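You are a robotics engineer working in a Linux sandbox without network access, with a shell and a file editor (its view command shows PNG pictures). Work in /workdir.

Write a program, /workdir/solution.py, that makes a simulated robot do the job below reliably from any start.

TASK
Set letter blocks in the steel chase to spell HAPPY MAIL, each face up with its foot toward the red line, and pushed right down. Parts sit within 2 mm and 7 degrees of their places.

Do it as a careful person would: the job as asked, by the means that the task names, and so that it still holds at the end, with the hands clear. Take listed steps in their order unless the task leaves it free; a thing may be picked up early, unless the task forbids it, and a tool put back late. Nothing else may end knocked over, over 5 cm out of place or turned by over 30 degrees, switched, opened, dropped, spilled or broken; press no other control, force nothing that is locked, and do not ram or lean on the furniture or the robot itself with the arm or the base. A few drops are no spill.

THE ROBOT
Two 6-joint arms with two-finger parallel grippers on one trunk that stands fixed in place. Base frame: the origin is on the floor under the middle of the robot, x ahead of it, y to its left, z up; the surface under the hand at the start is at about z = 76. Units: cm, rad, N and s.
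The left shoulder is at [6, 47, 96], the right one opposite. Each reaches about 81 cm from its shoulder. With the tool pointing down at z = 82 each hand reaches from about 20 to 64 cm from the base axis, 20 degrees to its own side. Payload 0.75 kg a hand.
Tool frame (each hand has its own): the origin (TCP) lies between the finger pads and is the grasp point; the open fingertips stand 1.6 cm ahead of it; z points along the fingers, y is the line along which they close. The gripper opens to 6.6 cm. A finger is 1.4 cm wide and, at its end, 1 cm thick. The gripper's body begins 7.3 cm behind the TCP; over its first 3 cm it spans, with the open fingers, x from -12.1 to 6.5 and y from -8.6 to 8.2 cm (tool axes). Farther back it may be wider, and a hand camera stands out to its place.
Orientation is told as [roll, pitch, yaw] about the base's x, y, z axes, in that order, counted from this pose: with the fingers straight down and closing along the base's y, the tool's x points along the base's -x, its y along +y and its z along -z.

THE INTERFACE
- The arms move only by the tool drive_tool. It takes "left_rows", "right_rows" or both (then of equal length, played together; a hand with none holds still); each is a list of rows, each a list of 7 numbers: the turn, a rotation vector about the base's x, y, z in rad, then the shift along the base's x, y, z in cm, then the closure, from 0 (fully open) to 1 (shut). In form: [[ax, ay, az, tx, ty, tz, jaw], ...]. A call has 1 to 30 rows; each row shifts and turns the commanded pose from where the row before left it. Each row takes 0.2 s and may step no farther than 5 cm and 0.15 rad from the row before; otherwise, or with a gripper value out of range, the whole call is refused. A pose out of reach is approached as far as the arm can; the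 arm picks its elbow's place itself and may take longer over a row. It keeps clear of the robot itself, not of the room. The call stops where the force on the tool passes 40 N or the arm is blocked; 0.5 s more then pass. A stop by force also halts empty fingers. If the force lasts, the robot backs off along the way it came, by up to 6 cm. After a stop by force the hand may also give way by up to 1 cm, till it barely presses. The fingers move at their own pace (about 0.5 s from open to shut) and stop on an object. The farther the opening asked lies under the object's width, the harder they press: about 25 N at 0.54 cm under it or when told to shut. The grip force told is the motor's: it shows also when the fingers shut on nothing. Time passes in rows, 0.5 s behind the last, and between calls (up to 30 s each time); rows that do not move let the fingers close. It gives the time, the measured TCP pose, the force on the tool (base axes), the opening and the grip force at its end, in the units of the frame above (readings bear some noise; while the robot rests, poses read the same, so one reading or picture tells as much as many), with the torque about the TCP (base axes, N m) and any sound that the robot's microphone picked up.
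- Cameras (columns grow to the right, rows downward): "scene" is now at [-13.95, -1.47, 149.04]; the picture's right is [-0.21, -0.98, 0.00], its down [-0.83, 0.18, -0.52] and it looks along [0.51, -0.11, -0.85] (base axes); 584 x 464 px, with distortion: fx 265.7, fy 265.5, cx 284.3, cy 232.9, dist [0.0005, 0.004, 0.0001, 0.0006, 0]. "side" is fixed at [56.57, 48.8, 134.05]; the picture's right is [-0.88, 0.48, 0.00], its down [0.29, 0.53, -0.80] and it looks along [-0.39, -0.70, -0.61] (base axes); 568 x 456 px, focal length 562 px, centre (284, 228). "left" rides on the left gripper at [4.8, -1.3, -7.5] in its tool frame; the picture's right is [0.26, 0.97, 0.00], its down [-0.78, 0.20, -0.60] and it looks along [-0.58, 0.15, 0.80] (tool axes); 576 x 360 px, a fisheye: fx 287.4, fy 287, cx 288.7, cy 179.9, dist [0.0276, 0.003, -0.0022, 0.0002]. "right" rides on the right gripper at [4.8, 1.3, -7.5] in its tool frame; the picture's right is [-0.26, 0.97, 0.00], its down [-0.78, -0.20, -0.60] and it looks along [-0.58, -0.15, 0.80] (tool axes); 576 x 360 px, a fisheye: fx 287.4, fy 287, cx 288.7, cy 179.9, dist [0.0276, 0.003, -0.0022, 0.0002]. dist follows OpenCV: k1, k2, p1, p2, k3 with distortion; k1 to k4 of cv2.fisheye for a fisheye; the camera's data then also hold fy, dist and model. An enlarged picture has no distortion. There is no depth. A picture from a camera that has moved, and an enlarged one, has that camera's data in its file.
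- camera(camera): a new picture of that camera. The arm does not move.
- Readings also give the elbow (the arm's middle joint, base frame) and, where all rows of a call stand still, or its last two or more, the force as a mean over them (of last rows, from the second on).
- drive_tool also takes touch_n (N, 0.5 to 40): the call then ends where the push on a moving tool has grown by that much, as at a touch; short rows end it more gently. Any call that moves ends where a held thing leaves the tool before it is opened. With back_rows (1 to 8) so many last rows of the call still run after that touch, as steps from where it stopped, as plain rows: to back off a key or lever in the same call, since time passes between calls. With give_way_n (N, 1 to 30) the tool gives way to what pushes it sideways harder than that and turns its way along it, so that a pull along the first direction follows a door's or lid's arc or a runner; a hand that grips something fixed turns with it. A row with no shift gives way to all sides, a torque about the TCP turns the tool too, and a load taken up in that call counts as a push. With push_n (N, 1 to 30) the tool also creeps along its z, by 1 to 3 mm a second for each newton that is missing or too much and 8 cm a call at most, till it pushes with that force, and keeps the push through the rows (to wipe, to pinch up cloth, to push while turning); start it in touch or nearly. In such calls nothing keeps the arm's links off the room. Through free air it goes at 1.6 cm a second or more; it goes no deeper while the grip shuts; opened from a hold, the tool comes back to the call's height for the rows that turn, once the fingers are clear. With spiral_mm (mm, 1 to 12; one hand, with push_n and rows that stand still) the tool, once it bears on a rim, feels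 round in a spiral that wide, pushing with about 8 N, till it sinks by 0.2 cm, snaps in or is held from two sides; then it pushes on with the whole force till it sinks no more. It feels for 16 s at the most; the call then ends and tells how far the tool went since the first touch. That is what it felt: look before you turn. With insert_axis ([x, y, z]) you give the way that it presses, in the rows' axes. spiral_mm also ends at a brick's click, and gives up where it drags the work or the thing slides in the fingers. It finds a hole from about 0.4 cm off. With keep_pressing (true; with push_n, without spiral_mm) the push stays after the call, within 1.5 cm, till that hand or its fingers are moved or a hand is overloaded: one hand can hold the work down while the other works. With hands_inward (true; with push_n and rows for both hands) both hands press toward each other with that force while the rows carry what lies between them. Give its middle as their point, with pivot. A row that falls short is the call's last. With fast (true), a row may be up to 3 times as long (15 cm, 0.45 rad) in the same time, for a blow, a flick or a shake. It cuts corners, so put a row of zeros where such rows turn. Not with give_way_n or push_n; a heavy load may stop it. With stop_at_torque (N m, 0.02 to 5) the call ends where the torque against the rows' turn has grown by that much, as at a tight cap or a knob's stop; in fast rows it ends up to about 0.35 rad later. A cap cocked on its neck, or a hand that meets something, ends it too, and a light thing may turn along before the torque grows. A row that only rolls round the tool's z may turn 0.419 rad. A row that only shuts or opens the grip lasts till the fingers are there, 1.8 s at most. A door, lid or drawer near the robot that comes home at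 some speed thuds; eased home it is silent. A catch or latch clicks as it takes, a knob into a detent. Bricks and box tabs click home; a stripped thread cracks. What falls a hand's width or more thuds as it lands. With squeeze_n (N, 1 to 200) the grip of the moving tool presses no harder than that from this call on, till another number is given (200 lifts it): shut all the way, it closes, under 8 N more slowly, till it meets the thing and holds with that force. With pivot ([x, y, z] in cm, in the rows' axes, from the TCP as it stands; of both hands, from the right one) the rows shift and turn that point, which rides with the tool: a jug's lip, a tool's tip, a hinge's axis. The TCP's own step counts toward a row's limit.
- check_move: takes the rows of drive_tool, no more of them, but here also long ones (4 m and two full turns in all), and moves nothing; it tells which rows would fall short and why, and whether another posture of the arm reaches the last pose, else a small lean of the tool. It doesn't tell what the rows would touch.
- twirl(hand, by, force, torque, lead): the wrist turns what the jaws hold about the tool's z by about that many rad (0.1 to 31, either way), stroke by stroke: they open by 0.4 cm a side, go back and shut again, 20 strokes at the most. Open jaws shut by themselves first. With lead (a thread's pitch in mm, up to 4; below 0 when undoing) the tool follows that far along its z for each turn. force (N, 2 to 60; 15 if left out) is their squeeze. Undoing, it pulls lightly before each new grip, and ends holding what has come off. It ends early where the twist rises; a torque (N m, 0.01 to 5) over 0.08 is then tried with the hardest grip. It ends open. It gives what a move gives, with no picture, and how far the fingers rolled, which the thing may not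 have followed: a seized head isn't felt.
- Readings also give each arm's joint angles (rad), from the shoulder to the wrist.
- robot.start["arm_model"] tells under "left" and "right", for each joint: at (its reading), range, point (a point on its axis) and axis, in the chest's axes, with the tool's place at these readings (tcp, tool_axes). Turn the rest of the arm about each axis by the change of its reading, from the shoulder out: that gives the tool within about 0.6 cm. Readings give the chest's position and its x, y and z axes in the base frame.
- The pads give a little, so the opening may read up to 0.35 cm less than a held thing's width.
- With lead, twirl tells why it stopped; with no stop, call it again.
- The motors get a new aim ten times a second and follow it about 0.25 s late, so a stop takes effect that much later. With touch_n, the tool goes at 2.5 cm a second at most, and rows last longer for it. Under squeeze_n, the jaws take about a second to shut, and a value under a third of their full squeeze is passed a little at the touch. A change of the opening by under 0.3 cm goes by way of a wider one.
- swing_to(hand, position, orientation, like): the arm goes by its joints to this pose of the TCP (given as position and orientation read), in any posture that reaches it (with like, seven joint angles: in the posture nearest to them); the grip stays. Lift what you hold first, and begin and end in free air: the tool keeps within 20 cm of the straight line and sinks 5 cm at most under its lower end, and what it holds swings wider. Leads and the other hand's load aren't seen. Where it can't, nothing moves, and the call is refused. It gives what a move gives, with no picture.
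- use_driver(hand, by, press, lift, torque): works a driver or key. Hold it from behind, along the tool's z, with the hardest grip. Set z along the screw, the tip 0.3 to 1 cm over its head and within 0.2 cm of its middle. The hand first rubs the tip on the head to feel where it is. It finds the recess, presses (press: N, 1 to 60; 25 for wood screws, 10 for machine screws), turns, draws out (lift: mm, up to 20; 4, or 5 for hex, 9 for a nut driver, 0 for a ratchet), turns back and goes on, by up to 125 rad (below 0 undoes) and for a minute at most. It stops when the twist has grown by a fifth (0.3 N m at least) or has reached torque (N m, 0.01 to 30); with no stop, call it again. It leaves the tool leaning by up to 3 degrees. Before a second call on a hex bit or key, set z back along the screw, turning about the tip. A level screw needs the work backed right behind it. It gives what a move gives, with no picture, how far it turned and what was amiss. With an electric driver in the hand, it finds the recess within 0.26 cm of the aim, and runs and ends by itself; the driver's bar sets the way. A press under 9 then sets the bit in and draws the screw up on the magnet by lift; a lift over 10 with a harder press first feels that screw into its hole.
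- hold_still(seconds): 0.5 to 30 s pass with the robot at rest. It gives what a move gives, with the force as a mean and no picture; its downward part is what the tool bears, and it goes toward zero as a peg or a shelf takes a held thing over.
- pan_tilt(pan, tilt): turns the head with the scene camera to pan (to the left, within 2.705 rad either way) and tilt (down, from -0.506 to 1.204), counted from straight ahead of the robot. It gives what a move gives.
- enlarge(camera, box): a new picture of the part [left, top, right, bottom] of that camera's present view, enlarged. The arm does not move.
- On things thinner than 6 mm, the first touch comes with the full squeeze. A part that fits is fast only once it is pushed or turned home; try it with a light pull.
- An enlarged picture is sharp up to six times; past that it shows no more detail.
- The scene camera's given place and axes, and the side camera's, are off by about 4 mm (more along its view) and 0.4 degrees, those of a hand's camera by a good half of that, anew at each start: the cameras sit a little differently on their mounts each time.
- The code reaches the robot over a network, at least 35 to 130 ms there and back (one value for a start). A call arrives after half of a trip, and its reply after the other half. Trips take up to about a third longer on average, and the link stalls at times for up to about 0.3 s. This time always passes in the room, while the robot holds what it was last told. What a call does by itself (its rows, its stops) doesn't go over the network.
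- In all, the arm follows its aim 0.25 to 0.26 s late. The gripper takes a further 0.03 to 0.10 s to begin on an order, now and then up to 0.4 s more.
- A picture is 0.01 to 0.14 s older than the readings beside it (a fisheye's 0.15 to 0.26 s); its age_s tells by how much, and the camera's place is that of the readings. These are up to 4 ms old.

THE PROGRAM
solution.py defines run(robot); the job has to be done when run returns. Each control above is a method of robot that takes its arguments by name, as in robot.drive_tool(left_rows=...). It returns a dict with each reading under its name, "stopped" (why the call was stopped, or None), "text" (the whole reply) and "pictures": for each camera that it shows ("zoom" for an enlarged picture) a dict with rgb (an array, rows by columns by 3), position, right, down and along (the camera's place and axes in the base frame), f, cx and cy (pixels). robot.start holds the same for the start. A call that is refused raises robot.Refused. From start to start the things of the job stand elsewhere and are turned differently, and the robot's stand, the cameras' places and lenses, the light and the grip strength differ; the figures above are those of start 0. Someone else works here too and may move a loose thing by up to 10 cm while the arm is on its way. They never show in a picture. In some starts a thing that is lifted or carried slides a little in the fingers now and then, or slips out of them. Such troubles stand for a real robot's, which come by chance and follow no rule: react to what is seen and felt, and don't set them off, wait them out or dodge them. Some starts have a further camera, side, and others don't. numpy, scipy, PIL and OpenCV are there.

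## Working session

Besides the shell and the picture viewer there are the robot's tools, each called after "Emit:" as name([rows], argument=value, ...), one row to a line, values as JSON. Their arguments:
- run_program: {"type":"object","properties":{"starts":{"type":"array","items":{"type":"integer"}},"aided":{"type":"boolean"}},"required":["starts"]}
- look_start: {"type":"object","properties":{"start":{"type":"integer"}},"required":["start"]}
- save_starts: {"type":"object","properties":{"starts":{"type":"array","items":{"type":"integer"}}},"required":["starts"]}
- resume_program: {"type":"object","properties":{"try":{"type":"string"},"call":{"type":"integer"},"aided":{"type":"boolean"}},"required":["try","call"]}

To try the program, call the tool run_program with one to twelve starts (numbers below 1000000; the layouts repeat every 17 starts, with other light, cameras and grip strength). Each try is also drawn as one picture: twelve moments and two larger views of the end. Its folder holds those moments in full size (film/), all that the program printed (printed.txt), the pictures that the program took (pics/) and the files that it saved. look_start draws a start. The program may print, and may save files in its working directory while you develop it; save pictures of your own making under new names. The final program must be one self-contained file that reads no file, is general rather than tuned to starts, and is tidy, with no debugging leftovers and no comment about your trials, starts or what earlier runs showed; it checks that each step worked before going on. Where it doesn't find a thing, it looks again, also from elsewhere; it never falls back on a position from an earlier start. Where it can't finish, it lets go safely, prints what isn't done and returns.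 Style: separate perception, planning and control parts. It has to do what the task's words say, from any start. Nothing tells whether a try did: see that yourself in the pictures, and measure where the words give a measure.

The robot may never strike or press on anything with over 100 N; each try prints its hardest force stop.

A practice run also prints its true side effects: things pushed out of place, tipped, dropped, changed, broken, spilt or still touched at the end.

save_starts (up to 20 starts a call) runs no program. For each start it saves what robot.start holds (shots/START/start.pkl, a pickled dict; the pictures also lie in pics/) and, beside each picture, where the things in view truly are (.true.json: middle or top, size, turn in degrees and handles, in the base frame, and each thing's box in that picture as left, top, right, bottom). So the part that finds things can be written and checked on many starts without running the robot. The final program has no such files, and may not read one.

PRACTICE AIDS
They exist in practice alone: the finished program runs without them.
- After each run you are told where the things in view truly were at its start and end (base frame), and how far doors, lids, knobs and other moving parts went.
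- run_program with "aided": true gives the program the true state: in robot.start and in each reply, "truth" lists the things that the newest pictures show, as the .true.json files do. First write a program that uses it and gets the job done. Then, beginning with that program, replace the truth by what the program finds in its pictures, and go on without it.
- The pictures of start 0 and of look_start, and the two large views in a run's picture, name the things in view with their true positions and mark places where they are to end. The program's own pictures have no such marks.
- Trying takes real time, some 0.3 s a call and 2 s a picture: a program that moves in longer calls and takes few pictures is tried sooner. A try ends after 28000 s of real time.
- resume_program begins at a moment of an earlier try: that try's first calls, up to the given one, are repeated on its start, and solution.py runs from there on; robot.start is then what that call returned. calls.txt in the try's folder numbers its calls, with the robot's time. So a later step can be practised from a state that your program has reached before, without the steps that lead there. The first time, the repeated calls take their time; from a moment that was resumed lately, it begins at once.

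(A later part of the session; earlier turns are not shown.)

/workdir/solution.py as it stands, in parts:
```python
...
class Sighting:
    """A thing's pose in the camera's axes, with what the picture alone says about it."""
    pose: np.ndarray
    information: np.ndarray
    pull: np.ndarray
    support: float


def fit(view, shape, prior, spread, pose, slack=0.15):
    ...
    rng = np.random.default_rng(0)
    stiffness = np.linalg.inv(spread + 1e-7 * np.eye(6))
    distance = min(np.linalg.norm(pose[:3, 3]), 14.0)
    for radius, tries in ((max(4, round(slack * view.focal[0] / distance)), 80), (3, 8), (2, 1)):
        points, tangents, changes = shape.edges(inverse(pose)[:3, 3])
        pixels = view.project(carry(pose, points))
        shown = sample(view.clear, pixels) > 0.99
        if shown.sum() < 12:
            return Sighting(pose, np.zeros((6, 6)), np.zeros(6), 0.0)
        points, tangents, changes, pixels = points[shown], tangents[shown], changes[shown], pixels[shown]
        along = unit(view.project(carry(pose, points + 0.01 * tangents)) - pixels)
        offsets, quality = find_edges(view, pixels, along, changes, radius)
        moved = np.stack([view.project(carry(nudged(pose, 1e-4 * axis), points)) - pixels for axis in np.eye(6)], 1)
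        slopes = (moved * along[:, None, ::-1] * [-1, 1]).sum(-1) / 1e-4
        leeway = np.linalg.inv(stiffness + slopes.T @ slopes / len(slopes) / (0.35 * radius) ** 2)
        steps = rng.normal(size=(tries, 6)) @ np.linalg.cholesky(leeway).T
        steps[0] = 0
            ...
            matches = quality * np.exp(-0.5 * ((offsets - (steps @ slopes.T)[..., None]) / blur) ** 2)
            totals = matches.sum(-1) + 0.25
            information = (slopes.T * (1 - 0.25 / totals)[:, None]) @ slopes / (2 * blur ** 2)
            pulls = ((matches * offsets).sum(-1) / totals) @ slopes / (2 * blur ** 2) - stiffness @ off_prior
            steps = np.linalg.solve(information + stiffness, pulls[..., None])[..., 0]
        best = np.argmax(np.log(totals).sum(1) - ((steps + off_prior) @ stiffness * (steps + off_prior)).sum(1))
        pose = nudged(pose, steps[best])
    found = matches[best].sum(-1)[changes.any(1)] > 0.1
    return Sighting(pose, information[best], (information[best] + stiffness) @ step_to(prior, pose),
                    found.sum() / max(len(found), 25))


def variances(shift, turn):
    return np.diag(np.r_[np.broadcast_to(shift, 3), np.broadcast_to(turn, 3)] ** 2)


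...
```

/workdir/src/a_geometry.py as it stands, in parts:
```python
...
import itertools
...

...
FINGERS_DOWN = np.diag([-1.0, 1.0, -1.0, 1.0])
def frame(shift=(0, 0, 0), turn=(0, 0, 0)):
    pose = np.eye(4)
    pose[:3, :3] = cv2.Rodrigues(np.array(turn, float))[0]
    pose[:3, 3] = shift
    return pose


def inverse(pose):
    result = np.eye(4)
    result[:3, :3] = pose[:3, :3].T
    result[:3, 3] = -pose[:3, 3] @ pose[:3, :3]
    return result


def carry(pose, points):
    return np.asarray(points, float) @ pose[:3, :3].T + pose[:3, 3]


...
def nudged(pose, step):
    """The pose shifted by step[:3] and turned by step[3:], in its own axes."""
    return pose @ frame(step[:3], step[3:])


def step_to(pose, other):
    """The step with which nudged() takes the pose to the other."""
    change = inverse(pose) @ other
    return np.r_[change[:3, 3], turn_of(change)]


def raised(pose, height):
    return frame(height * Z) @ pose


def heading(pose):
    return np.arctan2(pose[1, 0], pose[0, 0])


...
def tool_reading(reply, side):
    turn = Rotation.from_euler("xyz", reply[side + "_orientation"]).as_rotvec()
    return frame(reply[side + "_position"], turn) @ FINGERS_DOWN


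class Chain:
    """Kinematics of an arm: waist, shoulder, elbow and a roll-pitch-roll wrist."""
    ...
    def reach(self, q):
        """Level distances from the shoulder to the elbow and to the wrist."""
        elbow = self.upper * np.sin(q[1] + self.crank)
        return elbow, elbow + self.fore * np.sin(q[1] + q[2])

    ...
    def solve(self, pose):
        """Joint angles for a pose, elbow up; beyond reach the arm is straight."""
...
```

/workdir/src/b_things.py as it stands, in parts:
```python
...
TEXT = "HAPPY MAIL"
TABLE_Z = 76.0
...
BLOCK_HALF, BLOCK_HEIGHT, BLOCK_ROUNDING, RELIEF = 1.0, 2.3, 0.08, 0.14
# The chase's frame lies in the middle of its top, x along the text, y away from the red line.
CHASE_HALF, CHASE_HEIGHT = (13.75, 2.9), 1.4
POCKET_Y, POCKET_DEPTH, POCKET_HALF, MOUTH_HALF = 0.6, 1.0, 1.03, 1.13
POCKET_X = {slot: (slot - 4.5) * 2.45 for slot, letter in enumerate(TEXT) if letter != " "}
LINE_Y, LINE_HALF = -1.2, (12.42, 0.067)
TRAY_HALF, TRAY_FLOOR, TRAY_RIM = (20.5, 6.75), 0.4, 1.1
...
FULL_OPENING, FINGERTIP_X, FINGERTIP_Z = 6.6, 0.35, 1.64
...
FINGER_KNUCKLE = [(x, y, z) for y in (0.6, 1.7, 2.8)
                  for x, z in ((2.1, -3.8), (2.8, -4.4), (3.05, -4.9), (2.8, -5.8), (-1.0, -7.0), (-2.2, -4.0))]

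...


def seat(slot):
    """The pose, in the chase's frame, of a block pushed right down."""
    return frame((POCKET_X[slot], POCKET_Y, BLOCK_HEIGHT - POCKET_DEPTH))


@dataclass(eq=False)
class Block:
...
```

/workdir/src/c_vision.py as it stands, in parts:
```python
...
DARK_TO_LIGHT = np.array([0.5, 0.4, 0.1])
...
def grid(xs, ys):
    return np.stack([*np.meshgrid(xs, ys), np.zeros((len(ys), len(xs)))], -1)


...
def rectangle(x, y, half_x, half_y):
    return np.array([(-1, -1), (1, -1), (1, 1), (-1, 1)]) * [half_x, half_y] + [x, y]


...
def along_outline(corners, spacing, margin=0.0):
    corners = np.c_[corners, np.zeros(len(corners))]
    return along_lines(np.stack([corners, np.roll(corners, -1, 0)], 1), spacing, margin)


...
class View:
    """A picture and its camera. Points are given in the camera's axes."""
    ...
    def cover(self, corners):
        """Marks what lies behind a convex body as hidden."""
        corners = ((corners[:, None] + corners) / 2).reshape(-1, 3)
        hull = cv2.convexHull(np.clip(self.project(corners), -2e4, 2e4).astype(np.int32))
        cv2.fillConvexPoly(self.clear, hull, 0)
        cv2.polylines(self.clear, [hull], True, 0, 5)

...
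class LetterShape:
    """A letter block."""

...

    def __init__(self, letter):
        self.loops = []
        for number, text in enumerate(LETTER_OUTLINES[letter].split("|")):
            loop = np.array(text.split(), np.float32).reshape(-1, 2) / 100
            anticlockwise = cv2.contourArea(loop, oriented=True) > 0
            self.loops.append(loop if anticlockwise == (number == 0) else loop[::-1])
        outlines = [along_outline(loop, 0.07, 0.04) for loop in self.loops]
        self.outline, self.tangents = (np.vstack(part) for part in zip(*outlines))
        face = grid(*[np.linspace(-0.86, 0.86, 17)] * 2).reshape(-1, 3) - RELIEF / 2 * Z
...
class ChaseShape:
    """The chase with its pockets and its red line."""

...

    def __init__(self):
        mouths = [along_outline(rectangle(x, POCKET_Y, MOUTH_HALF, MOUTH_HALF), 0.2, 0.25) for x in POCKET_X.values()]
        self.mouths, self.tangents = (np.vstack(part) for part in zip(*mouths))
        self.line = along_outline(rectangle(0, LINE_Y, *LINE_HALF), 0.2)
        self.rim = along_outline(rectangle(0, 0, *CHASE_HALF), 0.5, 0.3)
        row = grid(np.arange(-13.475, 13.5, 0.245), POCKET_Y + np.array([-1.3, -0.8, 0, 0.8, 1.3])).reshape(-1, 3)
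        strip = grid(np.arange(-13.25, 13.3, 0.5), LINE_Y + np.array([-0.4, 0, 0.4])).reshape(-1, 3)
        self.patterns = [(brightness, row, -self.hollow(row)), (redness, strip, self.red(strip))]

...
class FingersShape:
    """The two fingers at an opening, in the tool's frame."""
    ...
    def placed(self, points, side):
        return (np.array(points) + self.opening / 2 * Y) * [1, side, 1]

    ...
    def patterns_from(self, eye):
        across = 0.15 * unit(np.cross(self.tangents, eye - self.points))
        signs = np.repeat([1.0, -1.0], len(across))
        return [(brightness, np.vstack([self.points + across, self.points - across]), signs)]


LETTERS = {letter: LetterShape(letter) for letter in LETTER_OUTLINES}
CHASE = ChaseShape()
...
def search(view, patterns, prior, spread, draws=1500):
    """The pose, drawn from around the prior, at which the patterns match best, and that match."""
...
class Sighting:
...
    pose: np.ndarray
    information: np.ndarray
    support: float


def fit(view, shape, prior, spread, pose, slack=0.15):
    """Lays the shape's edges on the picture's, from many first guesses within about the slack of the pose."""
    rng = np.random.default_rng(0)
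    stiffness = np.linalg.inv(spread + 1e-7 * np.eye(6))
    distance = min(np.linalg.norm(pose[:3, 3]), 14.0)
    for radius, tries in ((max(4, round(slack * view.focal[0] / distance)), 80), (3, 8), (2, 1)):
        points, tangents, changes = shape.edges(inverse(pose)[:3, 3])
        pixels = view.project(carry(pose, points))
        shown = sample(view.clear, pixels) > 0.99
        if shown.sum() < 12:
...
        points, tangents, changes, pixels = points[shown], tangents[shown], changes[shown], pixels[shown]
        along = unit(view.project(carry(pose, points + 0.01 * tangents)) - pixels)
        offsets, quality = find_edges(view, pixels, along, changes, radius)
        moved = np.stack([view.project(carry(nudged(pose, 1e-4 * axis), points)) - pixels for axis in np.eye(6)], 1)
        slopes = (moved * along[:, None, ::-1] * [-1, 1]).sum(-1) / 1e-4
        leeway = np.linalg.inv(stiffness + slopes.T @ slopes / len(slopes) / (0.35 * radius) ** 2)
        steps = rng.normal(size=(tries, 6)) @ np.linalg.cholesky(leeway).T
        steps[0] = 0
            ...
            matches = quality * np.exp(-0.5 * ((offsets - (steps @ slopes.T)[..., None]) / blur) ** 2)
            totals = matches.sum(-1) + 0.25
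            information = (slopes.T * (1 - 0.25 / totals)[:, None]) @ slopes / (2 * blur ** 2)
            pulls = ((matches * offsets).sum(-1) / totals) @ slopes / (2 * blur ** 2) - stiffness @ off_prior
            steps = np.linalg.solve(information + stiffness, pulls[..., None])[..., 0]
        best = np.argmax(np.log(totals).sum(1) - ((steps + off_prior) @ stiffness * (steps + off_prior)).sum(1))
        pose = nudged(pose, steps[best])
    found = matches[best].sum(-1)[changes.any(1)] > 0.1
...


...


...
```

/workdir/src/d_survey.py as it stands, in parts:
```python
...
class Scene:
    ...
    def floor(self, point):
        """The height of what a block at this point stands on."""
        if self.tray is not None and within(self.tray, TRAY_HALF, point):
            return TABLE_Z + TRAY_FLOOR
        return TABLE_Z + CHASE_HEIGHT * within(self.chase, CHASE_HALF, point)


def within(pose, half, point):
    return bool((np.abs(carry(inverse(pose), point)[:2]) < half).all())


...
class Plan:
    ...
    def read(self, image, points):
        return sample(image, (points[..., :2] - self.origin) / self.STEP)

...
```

```bash
cd /workdir && python3 - <<'E'
s=open('src/c_vision.py').read()
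s=s.replace('''    """A thing's pose in the camera's axes, with what the picture alone says about it."""
    pose: np.ndarray
    information: np.ndarray
    pull: np.ndarray
    support: float
''','''    """A thing's pose in the camera's axes, how firmly the picture fixes it, and the share of its edges found."""
    pose: np.ndarray
    information: np.ndarray
    support: float
''')
s=s.replace("return Sighting(pose, np.zeros((6, 6)), np.zeros(6), 0.0)","return Sighting(pose, np.zeros((6, 6)), 0.0)")
s=s.replace('''    return Sighting(pose, information[best], (information[best] + stiffness) @ step_to(prior, pose),
                    found.sum() / max(len(found), 25))
''','''    return Sighting(pose, information[best], found.sum() / max(len(found), 25))


def recognise(view, shape, prior, spread):
    """A sighting of the shape near the prior, or None where it doesn't show."""
    wide = np.trace(spread[:3, :3]) > 1
    guess, match = search(view, shape.patterns, prior, spread, 4000 if wide else 900)
    sighting = fit(view, shape, prior, spread, guess, shape.SLACK)
    return sighting if match > shape.LEAST_MATCH and sighting.support > 0.5 else None
''')
s=s.replace('''    """A letter block."""

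''','''    """A letter block."""

    SLACK, LEAST_MATCH = 0.1, 0.7

''')
s=s.replace('''    """The chase with its pockets and its red line."""

''','''    """The chase with its pockets and its red line."""

    SLACK, LEAST_MATCH = 0.45, 0.35

''')
s=s.replace('''def variances(shift, turn):
    return np.diag(np.r_[np.broadcast_to(shift, 3), np.broadcast_to(turn, 3)] ** 2)
''','''def variances(shift, turn, pivot=(0, 0, 0)):
    """The spread of a pose that may be shifted, and turned about a point, by about so much."""
    lever = np.eye(6)
    lever[:3, 3:] = np.cross(pivot, np.eye(3)).T
    return lever @ np.diag(np.r_[np.broadcast_to(shift, 3), np.broadcast_to(turn, 3)] ** 2) @ lever.T
''')
open('src/c_vision.py','w').write(s)
s=open('src/b_things.py').read()
s=s.replace('''def seat(slot):''','''BLOCK_CORNERS = np.array(list(itertools.product(*[(-BLOCK_HALF, BLOCK_HALF)] * 2, (0, -BLOCK_HEIGHT))))


def seat(slot):''').replace("(-2.2, -4.0))]\n\n\nBLOCK_CORNERS","(-2.2, -4.0))]\n\nBLOCK_CORNERS")
open('src/b_things.py','w').write(s)
E
cat > src/e_handeye.py <<'E'


# ======================================================================
# Perception: what a hand's camera shows
# ======================================================================

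class HandEye:
    """Where a hand truly is, learnt from how known things look from it.

    The errors of the readings are six joint offsets, the sag of two joints, a shift of the
    whole arm, and a small rest that changes as the hand moves.
    """

    REST = variances(0.1, 0.006)

    def __init__(self, chain, start, side):
        reading = tool_reading(start, side)
        self.chain = chain
        self.told_mount = inverse(View(start["pictures"][side]).pose) @ reading
        self.mount = self.told_mount
        self.last_reading = reading
        self.errors = np.zeros(17)
        self.spread = np.diag(np.r_[[0.035] * 6, [3e-4] * 2, [0.9, 0.9, 0.5], np.sqrt(np.diag(self.REST))] ** 2)
        self.narrow(self.slopes(reading, self.true_pose(reading)), np.linalg.inv(variances(1.2, 0.07)), 0)

    def true_pose(self, reading, errors=None):
        errors = self.errors if errors is None else errors
        q = self.chain.solve(reading)
        elbow, wrist = self.chain.reach(q)
        sag = [0, errors[6] * wrist, errors[7] * (wrist - elbow), 0, 0, 0]
        change = inverse(self.chain.pose(q)) @ self.chain.pose(q + errors[:6] + sag)
        return nudged(frame(errors[8:11]) @ reading @ change, errors[11:])

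    def reading_for(self, pose):
        reading = pose
        for _ in range(4):
            reading = pose @ inverse(self.true_pose(reading)) @ reading
        return reading

    def slopes(self, reading, pose):
        """How the pose of a thing, as seen from the hand, changes with each error."""
        seen = inverse(self.true_pose(reading)) @ pose
        return np.transpose([step_to(seen, inverse(self.true_pose(reading, self.errors + change)) @ pose) / 1e-5
                             for change in 1e-5 * np.eye(len(self.errors))])

    def narrow(self, slopes, information, other_spread):
        spread = slopes @ self.spread @ slopes.T + other_spread
        weight = np.linalg.solve(information @ spread + np.eye(6), information)
        self.spread = self.spread - self.spread @ slopes.T @ weight @ slopes @ self.spread
        self.spread = (self.spread + self.spread.T) / 2

    def loosen(self, shift):
        """Allows for the things having been measured anew."""
        self.spread[8:10, 8:10] += shift ** 2 * np.eye(2)

    def follow(self, reading):
        """Lets the rest fade with the way that the hand has gone."""
        step = step_to(self.last_reading, reading)
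        kept = np.exp(-np.linalg.norm(step[:3]) / 15 - np.linalg.norm(step[3:]))
        fading = np.r_[np.ones(11), np.full(6, kept)]
        self.errors, self.spread = self.errors * fading, self.spread * np.outer(fading, fading)
        self.spread[11:, 11:] += (1 - kept ** 2) * self.REST
        self.last_reading = reading

    def find_fingers(self, view, opening):
        """Measures how the camera sits on the hand; False where the fingers don't show well."""
        fingers, spread = FingersShape(opening), variances(0.3, 0)
        guess, _ = search(view, fingers.patterns_from(inverse(self.told_mount)[:3, 3]), self.told_mount, spread)
        sighting = fit(view, fingers, self.told_mount, spread, guess, 0.1)
        if sighting.support > 0.6:
            self.mount = sighting.pose
        return sighting.support > 0.6

    def in_camera(self, view, pose):
        return self.mount @ inverse(self.true_pose(view.pose @ self.told_mount)) @ pose

    def cover_blocks(self, view, blocks):
        for block in blocks:
            corners = carry(self.in_camera(view, block.pose), BLOCK_CORNERS * 1.03)
            if corners[:, 2].min() > 1:
                view.cover(corners)

    def sight(self, view, shape, pose, doubt, bias):
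        """Learns from a thing believed to be within the doubt of the pose; gives its pose, or None if not seen."""
        reading = view.pose @ self.told_mount
        self.follow(reading)
        prior, slopes = self.in_camera(view, pose), self.slopes(reading, pose)
        spread = slopes @ self.spread @ slopes.T + doubt + bias
        sighting = recognise(view, shape, prior, spread)
        if sighting is None:
            return None
        surprise = np.linalg.solve(spread, step_to(prior, sighting.pose))
        self.errors = self.errors + self.spread @ slopes.T @ surprise
        self.narrow(slopes, sighting.information, doubt + bias)
        return nudged(pose, doubt @ surprise)

    def sight_chase(self, view, chase):
        below = inverse(self.in_camera(view, chase) ) @ self.mount
        bias = variances((0.01, 0.01, 0.03), (0.025, 0.008, 0.002), below[:3, 3] * [1, 1, 0])
        return self.sight(view, CHASE, chase, 0, bias) is not None

    def sight_block(self, view, block, doubt=variances((0.15, 0.15, 0.02), (0, 0, 0.04))):
        bias = variances((0.01, 0.01, 0.06), (0.02, 0.02, 0.003))
        pose = self.sight(view, LETTERS[block.letter], block.pose, doubt, bias)
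        if pose is not None:
            block.pose = pose
        return pose is not None

    def measure_hold(self, view, letter, hold):
        """The tool's pose in the frame of the block that it holds, or None; the block is then marked as hiding."""
        along_y = abs(hold[1, 1]) > 0.7
        order = slice(None) if along_y else [1, 0, 2]
        spread = variances(np.array([0.25, 0.06, 0.2])[order], np.array([0.025, 0.12, 0.025])[order], -0.5 * Z)
        sighting = recognise(view, LETTERS[letter], self.mount @ inverse(hold), spread)
        if sighting is None:
            return None
        view.cover(carry(sighting.pose, BLOCK_CORNERS * 1.03))
        return inverse(sighting.pose) @ self.mount

    def faces_foot(self, view, block):
        """Whether the block's foot, which bears a small letter, lies where it is believed to; None if not seen."""
        pose = self.in_camera(view, block.pose)
        side = np.sign(inverse(pose)[1, 3])
        wall = grid(*[np.linspace(-0.65, 0.65, 27)] * 2)[..., [0, 2, 1]] + [0, side * BLOCK_HALF, -1.15]
        colours, shown = view.colours(carry(pose, wall))
        if shown.mean() < 0.9:
            return None
        dark, light = np.percentile(colours[shown] @ DARK_TO_LIGHT, [4, 70])
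        return (dark < 0.68 * light) == (side < 0)
E
sed -i 's/self.in_camera(view, chase) )/self.in_camera(view, chase))/; s/return self.sight(view, CHASE, chase, 0, bias)/return self.sight(view, CHASE, chase, np.zeros((6, 6)), bias)/' src/e_handeye.py
cat > src/f_planning.py <<'E'


# ======================================================================
# Planning
# ======================================================================

LEANS = np.radians([0, -7, 7, -14, 14, -22, 22])
FINGER_HALF_WIDTH, FINGER_THICKNESS = 0.9, 0.9
LOOK_HEIGHT = 2.0


@dataclass
class Grip:
    """A way to hold a block. At an even quarter the fingers lie on its head and its foot."""
    quarter: int
    lean: float
    depth: float = 1.05
    opening: float = 3.0

    @property
    def hold(self):
        """The tool's pose in the block's frame."""
        tips = frame((0.5 * abs(np.sin(self.lean)) - self.depth) * Z, self.quarter * np.pi / 2 * Z)
        return tips @ FINGERS_DOWN @ frame(turn=self.lean * Y) @ frame((-FINGERTIP_X, 0, -FINGERTIP_Z))

    def room(self, pose, points):
        """The least level distance from the open fingers, at a block with that pose, to the points."""
        local = np.abs(carry(inverse(pose @ frame(turn=self.quarter * np.pi / 2 * Z)), points)[:, :2])
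        finger = np.array([FINGER_HALF_WIDTH + abs(self.lean), FINGER_THICKNESS / 2])
        outside = np.abs(local - [0, (self.opening + FINGER_THICKNESS) / 2]) - finger
        return np.min(np.linalg.norm(np.maximum(outside, 0), axis=1) + np.minimum(outside.max(1), 0), initial=9.0)


@dataclass
class Transfer:
    """One block taken by one hand to a pocket or, with no slot, to a free spot."""
    cost: float
    side: str
    block: Block
    grip: Grip
    goal: np.ndarray
    slot: int = None


def outline_points(pose, half):
    return carry(pose, along_outline(rectangle(0, 0, *half), 0.2)[0])


class Planner:
    """Chooses blocks, hands and grips for a scene."""

    def __init__(self, scene, eyes):
        self.scene, self.eyes = scene, eyes

    def strain(self, side, pose):
        """What it costs a hand to be at a pose; infinite out of reach."""
        chain = self.eyes[side].chain
        if chain.stretch(pose) > 0.99:
            return np.inf
        reading = self.eyes[side].reading_for(pose)
        q, stretch = chain.solve(reading), chain.stretch(reading)
        if stretch > 0.965 or (q < chain.limits[:, 0] + 0.15).any() or (q > chain.limits[:, 1] - 0.15).any():
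            return np.inf
        return max(0, stretch - 0.9) ** 2 * 400

    def others(self, block):
        """Points on the outlines of all the other blocks."""
        blocks = [b for b in self.scene.loose + list(self.scene.placed.values()) if b is not block]
        return np.vstack([np.zeros((0, 3))] + [outline_points(b.pose, (BLOCK_HALF, BLOCK_HALF)) for b in blocks])

    def grips(self, block, quarters):
        """The ways to take a block up, as (cost, side, grip)."""
        scene, others = self.scene, self.others(block)
        ledges = [outline_points(scene.chase, CHASE_HALF)]
        if scene.tray is not None:
            ledges.append(outline_points(scene.tray, TRAY_HALF))
        for quarter, lean in itertools.product(quarters, LEANS):
            grip = Grip(quarter, lean)
            if grip.room(block.pose, others) < 0.3:
                grip.opening = 2.6
            if grip.room(block.pose, np.vstack(ledges)) < 0.5:
                grip.depth = min(grip.depth, block.pose[2, 3] - (TABLE_Z + CHASE_HEIGHT + 0.15))
            crowding = max(0, 0.3 - grip.room(block.pose, others))
            cost = 12 * lean ** 2 + (3.0 - grip.opening) + 60 * crowding ** 2
            for side in self.eyes:
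                strain = self.strain(side, raised(block.pose @ grip.hold, 1.5))
                if strain < np.inf:
                    yield cost + strain, side, grip

    def best(self, block, grips, goal, slot=None):
        """The cheapest of the grips that also reaches the goal, or None."""
        transfers = []
        for cost, side, grip in grips:
            cost += self.strain(side, raised(goal @ grip.hold, 1.5))
            if slot is not None and slot + np.sign(grip.hold[0, 0]) in self.scene.placed:
                cost += 2
            transfers.append(Transfer(cost, side, block, grip, goal, slot))
        return min((t for t in transfers if t.cost < np.inf), key=lambda t: t.cost, default=None)

    def direct(self, block, slot):
        return self.best(block, self.grips(block, (0, 2)), self.scene.chase @ seat(slot), slot)

    def free_spots(self, block):
        """Places with room for a block and the fingers, those that both hands reach best first."""
        scene, others = self.scene, self.others(block)
        points = grid(np.arange(24.0, 50, 0.5), np.arange(-20.0, 20.1, 0.5)).reshape(-1, 3)
        room = np.array([np.min(np.linalg.norm(others[:, :2] - point[:2], axis=1), initial=9.0) for point in points])
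        spots = []
        for index in np.argsort(points[:, 0] + np.abs(points[:, 1]) - 8 * np.minimum(room, 3.3)):
            point = points[index]
            if scene.tray is None:
                level = not within(scene.chase, np.add(CHASE_HALF, 3.5), point)
            else:
                level = within(scene.tray, np.subtract(TRAY_HALF, 2.2), point)
            if level and room[index] > 2.5 and all(np.linalg.norm(point - spot) > 4 for spot in spots):
                spots.append(point)
        return [spot + (scene.floor(spot) + BLOCK_HEIGHT) * Z for spot in spots[:5]]

    def relay(self, block, slot):
        """A transfer to a free spot from which the block can go on to the slot; its cost is that of both."""
        grips = sorted(self.grips(block, range(4)), key=lambda option: option[0])[:16]
        rest = Planner(replace(self.scene, loose=[b for b in self.scene.loose if b is not block]), self.eyes)
        transfers = []
        for spot, yaw in itertools.product(self.free_spots(block), np.radians([-60, -90, -120])):
            goal = frame(spot, yaw * Z)
            first, second = self.best(block, grips, goal), rest.direct(Block(block.letter, goal), slot)
            if first and second:
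                crowding = max(0, 0.3 - first.grip.room(goal, rest.others(block)))
                transfers.append(replace(first, cost=first.cost + second.cost + 60 * crowding ** 2 + 3))
        return min(transfers, key=lambda t: t.cost, default=None)

    def next_transfer(self):
        """What to move next, from left to right as far as possible; None where nothing can be."""
        empty = [slot for slot in POCKET_X if slot not in self.scene.placed]
        for slot in empty:
            slots = [s for s in empty if TEXT[s] == TEXT[slot]]
            blocks = [b for b in self.scene.loose if b.letter == TEXT[slot]]
            if not blocks:
                continue
            options = {(block, s): self.direct(block, s) for block in blocks for s in slots}
            block = min(itertools.permutations(blocks), key=lambda order: sum(
                options[pair].cost if options[pair] else 10 for pair in zip(order, slots)))[0]
            transfer = options[block, slot]
            if transfer is None or transfer.cost > 5:
                transfer = min(filter(None, [transfer, self.relay(block, slot)]), key=lambda t: t.cost, default=None)
            if transfer:
                return transfer
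        return None

    def foot_lookouts(self, block):
        """Hands and tool poses from which the block's head or foot can be seen, the best first."""
        lookouts = []
        for side, quarter, lean in itertools.product(self.eyes, range(4), LEANS):
            tool = raised(Grip(quarter, lean).hold, 4.0)
            aside = (tool @ inverse(self.eyes[side].mount))[1, 3]
            pose = block.pose @ frame((np.sign(aside) * 7.0 - aside) * Y) @ tool
            lookouts.append((self.strain(side, pose) + 12 * lean ** 2 + 0.5 * (quarter % 2 == 0), side, pose))
        return [(side, pose) for cost, side, pose in sorted(lookouts, key=lambda item: item[0]) if cost < np.inf]
E
sed -i 's/from dataclasses import dataclass/from dataclasses import dataclass, replace/' src/a_geometry.py
cat > dev/p1.py <<'E'
exec(open('/workdir/dev/lib.py').read())
def true_scene(s):
    th={}
    for f in glob.glob(f'shots/{s}/pics/*.true.json'):
        for t in json.load(open(f))['things']:
            if 'centre' in t: th[(t['name'],tuple(t['centre']))]=t
    T=list(th.values()); c=[t for t in T if 'chase' in t['name']]
    if not c: return None
    chase=frame((*c[0]['centre'][:2],77.4),-np.pi/2*Z)
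    B=[Block(t['name'].split()[1].upper(),frame((*t['centre'][:2],t['foot_top_z'][1]),np.radians(t['yaw']+0)*Z)) for t in T if t['name'].endswith('block')]
    return Scene(chase,frame(chase[:3,3]+[12.4,1,-1],-np.pi/2*Z),B,{})
if __name__=='__main__':
  for s in range(17):
    st=pickle.load(open(f'shots/{s}/start.pkl','rb')); sc=true_scene(s)
    if sc is None: print(s,'no chase'); continue
    eyes={k:HandEye(Chain(st,k),st,k) for k in('left','right')}
    o=[]; t0=time.time(); n=len(sc.loose)
    while (t:=Planner(sc,eyes).next_transfer()) and len(o)<15:
        o.append('%s%s%s%d/%d/%.1f%s'%(t.block.letter,'*' if t.slot is None else '',t.side[0],t.grip.quarter,round(np.degrees(t.grip.lean)),t.cost,'' if t.grip.opening==3 else 'n'))
        t.block.pose=t.goal
        if t.slot is not None: sc.loose.remove(t.block); sc.placed[t.slot]=t.block
    print(s,n,len(sc.placed),'%.0fs'%(time.time()-t0),*o)
E
python3 dev/p1.py
```

```text
0 14 7 6s Hr0/7/0.2 Ar2/0/0.0 Pr2/7/0.2 Pr2/0/0.0 Yr2/0/0.0 Mr0/0/0.0 Ir0/22/3.0
1 14 5 16s Hr0/22/1.8 P*r3/14/4.7 Pr0/7/0.2 Pr2/0/0.1 Yr2/-7/0.3 Mr0/0/0.0
2 14 8 4s Hr0/22/1.8 Al2/0/0.0 Pr2/-7/0.3 Pr2/7/2.6 Yr2/-7/0.3 Mr0/0/0.0 Ar2/0/0.0 I*l1/-22/5.5 Ir2/-14/0.7
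3 14 7 6s Hr0/22/1.8 Al2/22/1.8 P*r3/14/4.8 Pr2/-7/0.2 Pr2/0/0.1 Yr2/-7/0.3 Mr2/0/0.0 Ar2/0/0.0
4 13 8 13s Hr0/0/0.0 Ar2/0/0.0 Pr2/0/0.0 Pr2/0/0.0 Yr2/0/0.0 Mr2/0/0.0 I*r3/14/3.8 Ir0/0/0.0 L*r3/22/5.3 Lr2/0/0.0
5 14 8 23s Al0/0/0.0 Pl2/7/0.2 P*r1/7/4.4 Pr2/-14/0.8 Yr2/-22/2.2 Mr0/0/0.0 Ar2/0/0.1 I*l3/7/6.1 Ir2/-22/2.9 L*l3/7/6.1 Lr2/-22/2.9
6 13 8 10s Hr0/0/0.4n Ar2/0/0.0 Pr2/7/0.2 Pr2/0/0.0 Yr2/0/0.0 Mr0/0/0.0 I*r1/22/5.7 Ir2/0/0.0 Lr2/-22/3.1
7 14 5 12s Hr0/22/1.8 Pr0/7/0.7 Pr2/0/0.1 Yr2/7/0.4 Mr0/0/0.0
8 14 9 1s Hl2/14/1.0 Al2/0/0.0 Pl2/0/0.0 Pr2/-7/0.2 Yl2/0/0.1 Mr0/0/0.0 Ar2/0/0.0 Il2/14/1.1n Ll2/14/1.3
9 13 7 31s Hr0/14/1.7 P*r3/14/4.7 Pr0/7/0.2 Pr2/0/0.1 Yr2/-7/0.3 Mr0/0/0.0 I*l3/22/7.7n Ir2/-22/2.5n L*l3/22/7.3 Lr2/-22/2.5n
10 14 7 6s Hr0/22/1.8 Al2/14/0.7 P*r3/14/4.8 Pr2/-7/0.2 Pr2/0/0.1 Yr2/7/0.7 Mr0/0/0.0 Ar2/0/0.0
11 14 8 10s Hr0/22/2.0 Al2/0/0.0 Pl2/0/0.0 Pr2/-7/0.2 Yl2/14/0.7 Mr0/0/0.0 Ar2/0/0.0 L*l3/0/3.9 Lr2/-14/0.9
12 14 9 5s Hr0/22/1.9 Al2/0/0.0 Pl2/22/1.8 Pr2/0/0.1 Yr2/-7/0.5 Mr0/0/0.0 Ar2/0/0.0 I*l3/14/4.4 Ir2/-14/0.7 L*l1/-14/5.7 Lr2/-22/2.0
13 14 9 3s Hr0/0/0.0 Al2/14/0.7 Pr2/7/0.3 Pr2/0/0.0 Yr2/0/0.0 Mr0/0/0.0 Ar2/0/0.0 Ir2/-22/2.4 L*l1/-7/5.1 Lr2/-22/1.9
14 14 7 7s Hr0/0/0.0 Ar2/0/0.0 Pr2/0/0.0 Pr2/0/0.4n Yr2/0/0.0 Mr2/0/0.0 Ir0/22/1.9
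15 14 8 7s Hr0/0/0.0 Ar2/0/0.0 Pr2/0/0.0 Pr2/0/0.0 Yr2/0/0.0 Mr0/0/0.0 Ir2/22/2.0 Lr2/22/2.3
16 no chase
```

```bash
cd /workdir && python3 - <<'E'
s=open('src/f_planning.py').read()
s=s.replace("reading = self.eyes[side].reading_for(pose)","reading = self.eyes[side].reading_for(pose, rounds=1)")
s=s.replace("""        spots = []
        for index in np.argsort(points[:, 0] + np.abs(points[:, 1]) - 8 * np.minimum(room, 3.3)):
""","""        far = np.max([np.linalg.norm((points - eye.chain.shoulder)[:, :2], axis=1) for eye in self.eyes.values()], 0)
        spots = []
        for index in np.argsort(far - 4 * np.minimum(room, 3.0)):
""")
s=s.replace("np.subtract(TRAY_HALF, 2.2)","np.subtract(TRAY_HALF, 2.4)").replace("room[index] > 2.5 and all(np.linalg.norm(point - spot) > 4","room[index] > 2.2 and all(np.linalg.norm(point - spot) > 3")
s=s.replace("""        grips = sorted(self.grips(block, range(4)), key=lambda option: option[0])[:16]
""","""        grips = list(self.grips(block, range(4)))
""")
s=s.replace("np.radians([-60, -90, -120])","np.radians(np.arange(0, 360, 45))")
s=s.replace("""            first, second = self.best(block, grips, goal), rest.direct(Block(block.letter, goal), slot)
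            if first and second:
""","""            first = self.best(block, grips, goal)
            second = first and rest.direct(Block(block.letter, goal), slot)
            if second:
""")
open('src/f_planning.py','w').write(s)
s=open('src/e_handeye.py').read()
s=s.replace("""    def reading_for(self, pose):
        reading = pose
        for _ in range(4):""","""    def reading_for(self, pose, rounds=4):
        reading = pose
        for _ in range(rounds):""")
open('src/e_handeye.py','w').write(s)
s=open('dev/p1.py').read()
s=s.replace("    print(s,n,len","    if len(sc.placed)<9: o.append('| chase %s LEFT '%sc.chase[:2,3]+' '.join('%s(%.0f,%.0f,%.0f)'%(b.letter,*b.pose[:2,3],np.degrees(heading(b.pose))) for b in sc.loose))\n    print(s,n,len")
open('dev/p1.py','w').write(s)
E
python3 dev/p1.py
```

```text
0 14 7 2s Hr0/7/0.2 Ar2/0/0.0 Pr2/7/0.2 Pr2/0/0.0 Yr2/0/0.0 Mr0/0/0.0 Ir0/22/3.0 | chase [29.2 -9. ] LEFT A(44,11,-151) L(38,10,-81) E(39,-11,-76) T(44,-22,-79) R(44,-12,-99) O(38,5,-93) S(44,-1,-99)
1 14 5 8s Hr0/22/1.8 P*r3/22/5.6 Pr0/14/0.8 Pr2/0/0.1 Yr2/-7/0.3 Mr0/0/0.0 | chase [34.2 -4. ] LEFT A(44,-15,174) A(52,15,-72) I(49,7,-90) L(44,12,-83) O(44,7,-95) E(44,-9,-78) R(49,-10,-100) S(49,1,-101) T(49,-20,-81)
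2 14 9 3s Hr0/22/1.8 Al2/0/0.0 Pr2/-7/0.3 Pr2/7/2.6 Yr2/-7/0.3 Mr0/0/0.0 Ar2/0/0.0 I*l1/-22/5.5 Ir2/-14/0.7 L*l1/-22/5.5 Lr2/-14/0.7
3 14 7 3s Hr0/22/1.8 Al2/22/1.8 P*r3/22/5.7 Pr2/-14/0.9 Pr2/0/0.1 Yr2/-7/0.3 Mr2/0/0.0 Ar2/0/0.0 | chase [34.2 -4. ] LEFT I(48,8,-136) L(44,12,-83) E(44,-9,-78) O(44,7,-95) R(49,-10,-100) T(49,-20,-81) S(49,1,-101)
4 13 8 7s Hr0/0/0.0 Ar2/0/0.0 Pr2/0/0.0 Pr2/0/0.0 Yr2/0/0.0 Mr2/0/0.0 I*r3/14/3.8 Ir0/0/0.0 L*r3/22/5.3 Lr2/0/0.0 | chase [29.2 -9. ] LEFT A(43,9,145) O(39,2,-95) E(39,-14,-78) S(44,-4,-101) R(44,-15,-100)
5 14 8 10s Al0/0/0.0 Pl2/7/0.2 P*r1/14/4.7 Pr2/-14/0.9 Yr2/-22/2.2 Mr0/0/0.0 Ar2/0/0.1 I*l1/-14/6.2 Ir2/-22/2.5 L*l3/-14/5.9 Lr2/22/2.2 | chase [34.2  1. ] LEFT H(48,4,-10) E(44,-1,-77) R(49,-2,-99) T(49,-12,-79) S(49,9,-99) O(43,15,-94)
6 13 8 4s Hr0/0/0.4n Ar2/0/0.0 Pr2/7/0.2 Pr2/0/0.0 Yr2/0/0.0 Mr0/0/0.0 I*r1/22/5.7 Ir2/0/0.0 Lr2/-22/3.1 | chase [29.2 -9. ] LEFT A(47,5,170) E(39,-14,-78) R(44,-14,-100) T(44,-25,-80) S(44,-4,-100)
7 14 5 5s Hr0/22/1.8 Pr0/7/0.7 Pr2/0/0.1 Yr2/7/0.4 Mr0/0/0.0 | chase [34.2 -4. ] LEFT A(44,-15,174) A(51,14,-62) I(49,7,-90) L(43,14,39) E(44,-9,-78) R(49,-10,-100) S(49,1,-101) T(49,-20,-81) O(44,7,-95)
8 14 9 1s Hl2/14/1.0 Al2/0/0.0 Pl2/0/0.0 Pr2/-7/0.2 Yl2/0/0.1 Mr0/0/0.0 Ar2/0/0.0 Il2/14/1.1n Ll2/14/1.3
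9 13 9 5s Hr0/14/1.7 A*l2/-14/3.7 Al2/0/0.0 P*r3/14/5.4 Pr2/-14/0.8 Pr2/0/0.1 Yr2/-7/0.3 Mr0/0/0.0 Ar2/0/0.0 I*l1/-22/6.9n Ir2/-14/1.7 L*l1/-22/6.5 Lr2/-14/1.7
10 14 7 4s Hr0/22/1.8 Al2/14/0.7 P*r3/14/5.3 Pr2/-7/0.7 Pr2/0/0.1 Yr2/7/0.7 Mr0/0/0.0 Ar2/0/0.0 | chase [34.2 -4. ] LEFT I(49,7,-90) L(42,13,155) E(44,-9,-78) R(49,-10,-100) O(44,7,-95) T(49,-20,-81) S(49,1,-101)
11 14 9 5s Hr0/22/2.0 Al2/0/0.0 Pl2/0/0.0 Pr2/-7/0.2 Yl2/14/0.7 Mr0/0/0.0 Ar2/0/0.0 I*l3/-7/3.9 Ir2/7/0.7 L*l3/-7/3.9 Lr2/7/0.7
12 14 9 3s Hr0/22/1.9 Al2/0/0.0 Pl2/22/1.8 Pr2/0/0.1 Yr2/-7/0.5 Mr0/0/0.0 Ar2/0/0.0 I*l1/-14/5.4 Ir2/-14/1.7 L*l1/-14/5.4 Lr2/-14/1.7
13 14 9 2s Hr0/0/0.0 Al2/14/0.7 Pr2/7/0.3 Pr2/0/0.0 Yr2/0/0.0 Mr0/0/0.0 Ar2/0/0.0 Ir2/-22/2.4 L*r3/-22/5.1 Lr2/0/0.0
14 14 8 2s Hr0/0/0.0 Ar2/0/0.0 Pr2/0/0.0 Pr2/0/0.4n Yr2/0/0.0 Mr2/0/0.0 Ir0/22/1.9 L*l0/22/6.2 Lr2/14/1.4 | chase [29.2 -9. ] LEFT A(44,7,-82) E(39,-14,-78) R(44,-15,-100) T(44,-25,-81) S(44,-4,-101) O(39,2,-95)
15 14 8 2s Hr0/0/0.0 Ar2/0/0.0 Pr2/0/0.0 Pr2/0/0.0 Yr2/0/0.0 Mr0/0/0.0 Ir2/22/2.0 Lr2/22/2.3 | chase [29.2 -9. ] LEFT A(47,8,-111) E(39,-14,-78) O(39,2,-95) R(44,-15,-100) T(44,-25,-81) S(44,-4,-101)
16 no chase
```

```bash
cd /workdir && python3 - <<'E'
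s=open('src/f_planning.py').read()
a=s.index("    def free_spots("); b=s.index("    def next_transfer(")
s=s[:a]+'''    def relay(self, block, slot):
        """A transfer to the chase's margin, from where the block can go on to the slot; its cost is that of both."""
        grips, others = list(self.grips(block, range(4))), self.others(block)
        rest = Planner(replace(self.scene, loose=[b for b in self.scene.loose if b is not block]), self.eyes)
        transfers = []
        for place, quarter in itertools.product(range(len(TEXT)), range(4)):
            goal = self.scene.chase @ stand(place, quarter)
            if np.min(np.linalg.norm((others - goal[:3, 3])[:, :2], axis=1), initial=9.0) < 1.3:
                continue
            first = self.best(block, [option for option in grips if option[2].room(goal, others) > 0.25], goal)
            second = first and rest.direct(Block(block.letter, goal), slot)
            if second:
                transfers.append(replace(first, cost=first.cost + second.cost + RELAY_COST))
        return min(transfers, key=lambda t: t.cost, default=None)

'''+s[b:]
s=s.replace("LOOK_HEIGHT = 2.0\n","RELAY_COST = 3.5\n").replace("transfer.cost > 5:","transfer.cost > RELAY_COST:").replace("to a free spot.","to the chase's margin.")
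open('src/f_planning.py','w').write(s)
s=open('src/b_things.py').read()
s=s.replace('''@dataclass(eq=False)''','''def stand(place, quarter):
    """The pose, in the chase's frame, of a block that stands on the margin in front of a place of the text."""
    return frame(((place - 4.5) * PITCH, -1.85, BLOCK_HEIGHT), quarter * np.pi / 2 * Z)


@dataclass(eq=False)''')
s=s.replace("CHASE_HALF, CHASE_HEIGHT = (13.75, 2.9), 1.4","CHASE_HALF, CHASE_HEIGHT, PITCH = (13.75, 2.9), 1.4, 2.45").replace("(slot - 4.5) * 2.45","(slot - 4.5) * PITCH")
open('src/b_things.py','w').write(s)
E
python3 dev/p1.py
```

```text
0 14 7 1s Hr0/7/0.2 Ar2/0/0.0 Pr2/7/0.2 Pr2/0/0.0 Yr2/0/0.0 Mr0/0/0.0 Ir0/22/3.0 | chase [29.2 -9. ] LEFT A(44,11,-151) L(38,10,-81) E(39,-11,-76) T(44,-22,-79) R(44,-12,-99) O(38,5,-93) S(44,-1,-99)
1 14 6 4s Hr0/22/1.8 P*r3/14/5.2 Pr0/7/0.2 Pr2/0/0.1 Yr2/-7/0.3 Mr0/0/0.0 L*l2/14/4.5 Lr0/7/0.3 | chase [34.2 -4. ] LEFT A(44,-15,174) A(52,15,-72) I(49,7,-90) O(44,7,-95) E(44,-9,-78) R(49,-10,-100) S(49,1,-101) T(49,-20,-81)
2 14 8 2s Hr0/22/1.8 Al2/0/0.0 Pr2/-7/0.3 Pr2/7/2.6 Yr2/-7/0.3 Mr0/0/0.0 Ar2/0/0.0 L*l2/0/3.5 Lr0/0/0.0 | chase [34.2 -4. ] LEFT I(51,7,-113) E(44,-9,-78) R(49,-10,-100) T(49,-20,-81) S(49,1,-101) O(44,7,-95)
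3 14 8 3s Hr0/22/1.8 Al2/22/1.8 P*r3/14/5.2 Pl2/7/0.2 Pr2/0/0.1 Yr2/-7/0.3 Mr2/0/0.0 Ar2/0/0.0 L*l2/0/3.7 Lr2/7/0.2 | chase [34.2 -4. ] LEFT I(48,8,-136) E(44,-9,-78) O(44,7,-95) R(49,-10,-100) T(49,-20,-81) S(49,1,-101)
4 13 8 4s Hr0/0/0.0 Ar2/0/0.0 Pr2/0/0.0 Pr2/0/0.0 Yr2/0/0.0 Mr2/0/0.0 I*r3/14/4.3 Ir0/0/0.0 L*r3/22/18.3 L*r1/0/3.5 Lr2/0/0.0 | chase [29.2 -9. ] LEFT A(43,9,145) O(39,2,-95) E(39,-14,-78) S(44,-4,-101) R(44,-15,-100)
5 14 8 5s Al0/0/0.0 Pl2/7/0.2 P*r1/7/4.2 Pl2/0/0.0 Yr2/-22/2.2 Mr0/0/0.0 Ar2/0/0.1 I*l0/-7/3.7 Ir2/0/0.0 L*l0/-7/3.7 Lr2/0/0.0 | chase [34.2  1. ] LEFT H(48,4,-10) E(44,-1,-77) R(49,-2,-99) T(49,-12,-79) S(49,9,-99) O(43,15,-94)
6 13 8 1s Hr0/0/0.4n Ar2/0/0.0 Pr2/7/0.2 Pr2/0/0.0 Yr2/0/0.0 Mr0/0/0.0 I*r1/22/6.2 Ir0/0/0.0 Lr2/-22/3.1 | chase [29.2 -9. ] LEFT A(47,5,170) E(39,-14,-78) R(44,-14,-100) T(44,-25,-80) S(44,-4,-100)
7 14 6 3s Hr0/22/1.8 Pr0/7/0.7 Pr2/0/0.1 Yr2/7/0.4 Mr0/0/0.0 L*l3/-14/4.5 Lr2/7/0.3 | chase [34.2 -4. ] LEFT A(44,-15,174) A(51,14,-62) I(49,7,-90) E(44,-9,-78) R(49,-10,-100) S(49,1,-101) T(49,-20,-81) O(44,7,-95)
8 14 9 1s Hl2/14/1.0 Al2/0/0.0 Pl2/0/0.0 Pr2/-7/0.2 Yl2/0/0.1 Mr0/0/0.0 Ar2/0/0.0 Il2/14/1.1n Ll2/14/1.3
9 13 8 5s Hr0/14/1.7 A*l2/-14/4.2 Al2/0/0.0 P*r3/14/5.2 Pl2/7/0.2 Pr2/0/0.1 Yr2/-7/0.3 Mr0/0/0.0 Ar2/0/0.0 L*l2/0/3.7 Lr2/7/0.2 | chase [34.2 -4. ] LEFT I(47,8,-157) O(43,7,-95) E(43,-9,-78) S(49,2,-101) R(49,-9,-101)
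10 14 8 4s Hr0/22/1.8 Al2/14/0.7 P*r3/14/5.2 Pl2/7/0.2 Pr2/0/0.1 Yr2/7/0.7 Mr0/0/0.0 Ar2/0/0.0 L*l2/0/3.7 Lr2/7/0.2 | chase [34.2 -4. ] LEFT I(49,7,-90) E(44,-9,-78) R(49,-10,-100) O(44,7,-95) T(49,-20,-81) S(49,1,-101)
11 14 9 4s Hr0/22/2.0 Al2/0/0.0 Pl2/0/0.0 Pr2/-7/0.2 Yl2/14/0.7 Mr0/0/0.0 Ar2/0/0.0 I*l0/0/3.5 Ir2/0/0.0 L*l2/0/3.5 Lr2/0/0.0
12 14 9 3s Hr0/22/1.9 Al2/0/0.0 Pl2/22/1.8 Pr2/0/0.1 Yr2/-7/0.5 Mr0/0/0.0 Ar2/0/0.0 I*l3/14/4.2 Ir2/0/0.0 L*l2/0/3.5 Lr2/0/0.0
13 14 9 1s Hr0/0/0.0 Al2/14/0.7 Pr2/7/0.3 Pr2/0/0.0 Yr2/0/0.0 Mr0/0/0.0 Ar2/0/0.0 Ir2/-22/2.4 L*l0/0/3.5 Lr2/0/0.0
14 14 7 1s Hr0/0/0.0 Ar2/0/0.0 Pr2/0/0.0 Pr2/0/0.4n Yr2/0/0.0 Mr2/0/0.0 Ir0/22/1.9 | chase [29.2 -9. ] LEFT A(44,7,-82) L(39,9,102) E(39,-14,-78) R(44,-15,-100) T(44,-25,-81) S(44,-4,-101) O(39,2,-95)
15 14 8 1s Hr0/0/0.0 Ar2/0/0.0 Pr2/0/0.0 Pr2/0/0.0 Yr2/0/0.0 Mr0/0/0.0 Ir2/22/2.0 Lr2/22/2.3 | chase [29.2 -9. ] LEFT A(47,8,-111) E(39,-14,-78) O(39,2,-95) R(44,-15,-100) T(44,-25,-81) S(44,-4,-101)
16 no chase
```

```bash
cd /workdir && cat > dev/p2.py <<'E'
__name__='x'
exec(open('/workdir/dev/p1.py').read())
for s in range(17):
    st=pickle.load(open(f'shots/{s}/start.pkl','rb'))
    print(s,Chain(st,'left').shoulder,Chain(st,'right').shoulder,end=' ; ' if s%2==0 else '\n')
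st=pickle.load(open(f'shots/1/start.pkl','rb')); c=Chain(st,'left')
for p in [(52,15),(49,7),(44,12),(34.8,4.6),(32.4,0)]:
    T=frame((*p,80.8),np.radians(-72)*Z)@FINGERS_DOWN; print(p,c.stretch(T),c.solve(T))
print(c.limits)
E
python3 dev/p2.py
```

```text
0 [ 5.99 47.   96.01] [  5.99 -47.    96.01] ; 1 [ 6.019 47.009 96.   ] [  6.001 -46.991  96.   ]
2 [ 5.99 47.01 96.01] [  5.99 -46.99  96.01] ; 3 [ 6.019 46.999 96.01 ] [  6.001 -47.001  96.01 ]
4 [ 6.   47.01 95.99] [  6.   -46.99  95.99] ; 5 [ 6.009 47.019 96.01 ] [  5.991 -46.981  96.01 ]
6 [ 5.999 47.009 95.99 ] [  5.981 -46.991  95.99 ] ; 7 [ 6.009 47.009 96.02 ] [  5.991 -46.991  96.02 ]
8 [ 6.009 47.019 95.99 ] [  5.991 -46.981  95.99 ] ; 9 [ 5.999 46.989 96.01 ] [  5.981 -47.011  96.01 ]
10 [ 5.999 46.999 95.98 ] [  5.981 -47.001  95.98 ] ; 11 [ 6.009 46.999 96.   ] [  5.991 -47.001  96.   ]
12 [ 6.009 46.999 95.99 ] [  5.991 -47.001  95.99 ] ; 13 [ 5.999 46.979 96.   ] [  5.981 -47.021  96.   ]
14 [ 6.019 46.999 95.99 ] [  6.001 -47.001  95.99 ] ; 15 [ 6.   47.   95.99] [  6.   -47.    95.99]
16 [ 5.999 46.989 96.01 ] [  5.981 -47.011  96.01 ] ; (52, 15) 0.9279768049778362 [-0.608  1.351  0.521  0.     1.27   0.649]
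(49, 7) 0.9723033244255341 [-0.75   1.499  0.229  0.     1.414  0.507]
(44, 12) 0.8561267227217682 [-0.745  1.184  0.843  0.     1.114  0.512]
(34.8, 4.6) 0.8495296003333139 [-0.975  1.171  0.868  0.     1.102  0.282]
(32.4, 0) 0.8931260809789401 [-1.059  1.264  0.69   0.     1.188  0.197]
[[-3.054  3.054]
 [-1.815  1.222]
 [ 0.035  3.107]
 [-3.054  3.054]
 [-1.833  2.199]
 [-3.054  3.054]]
```

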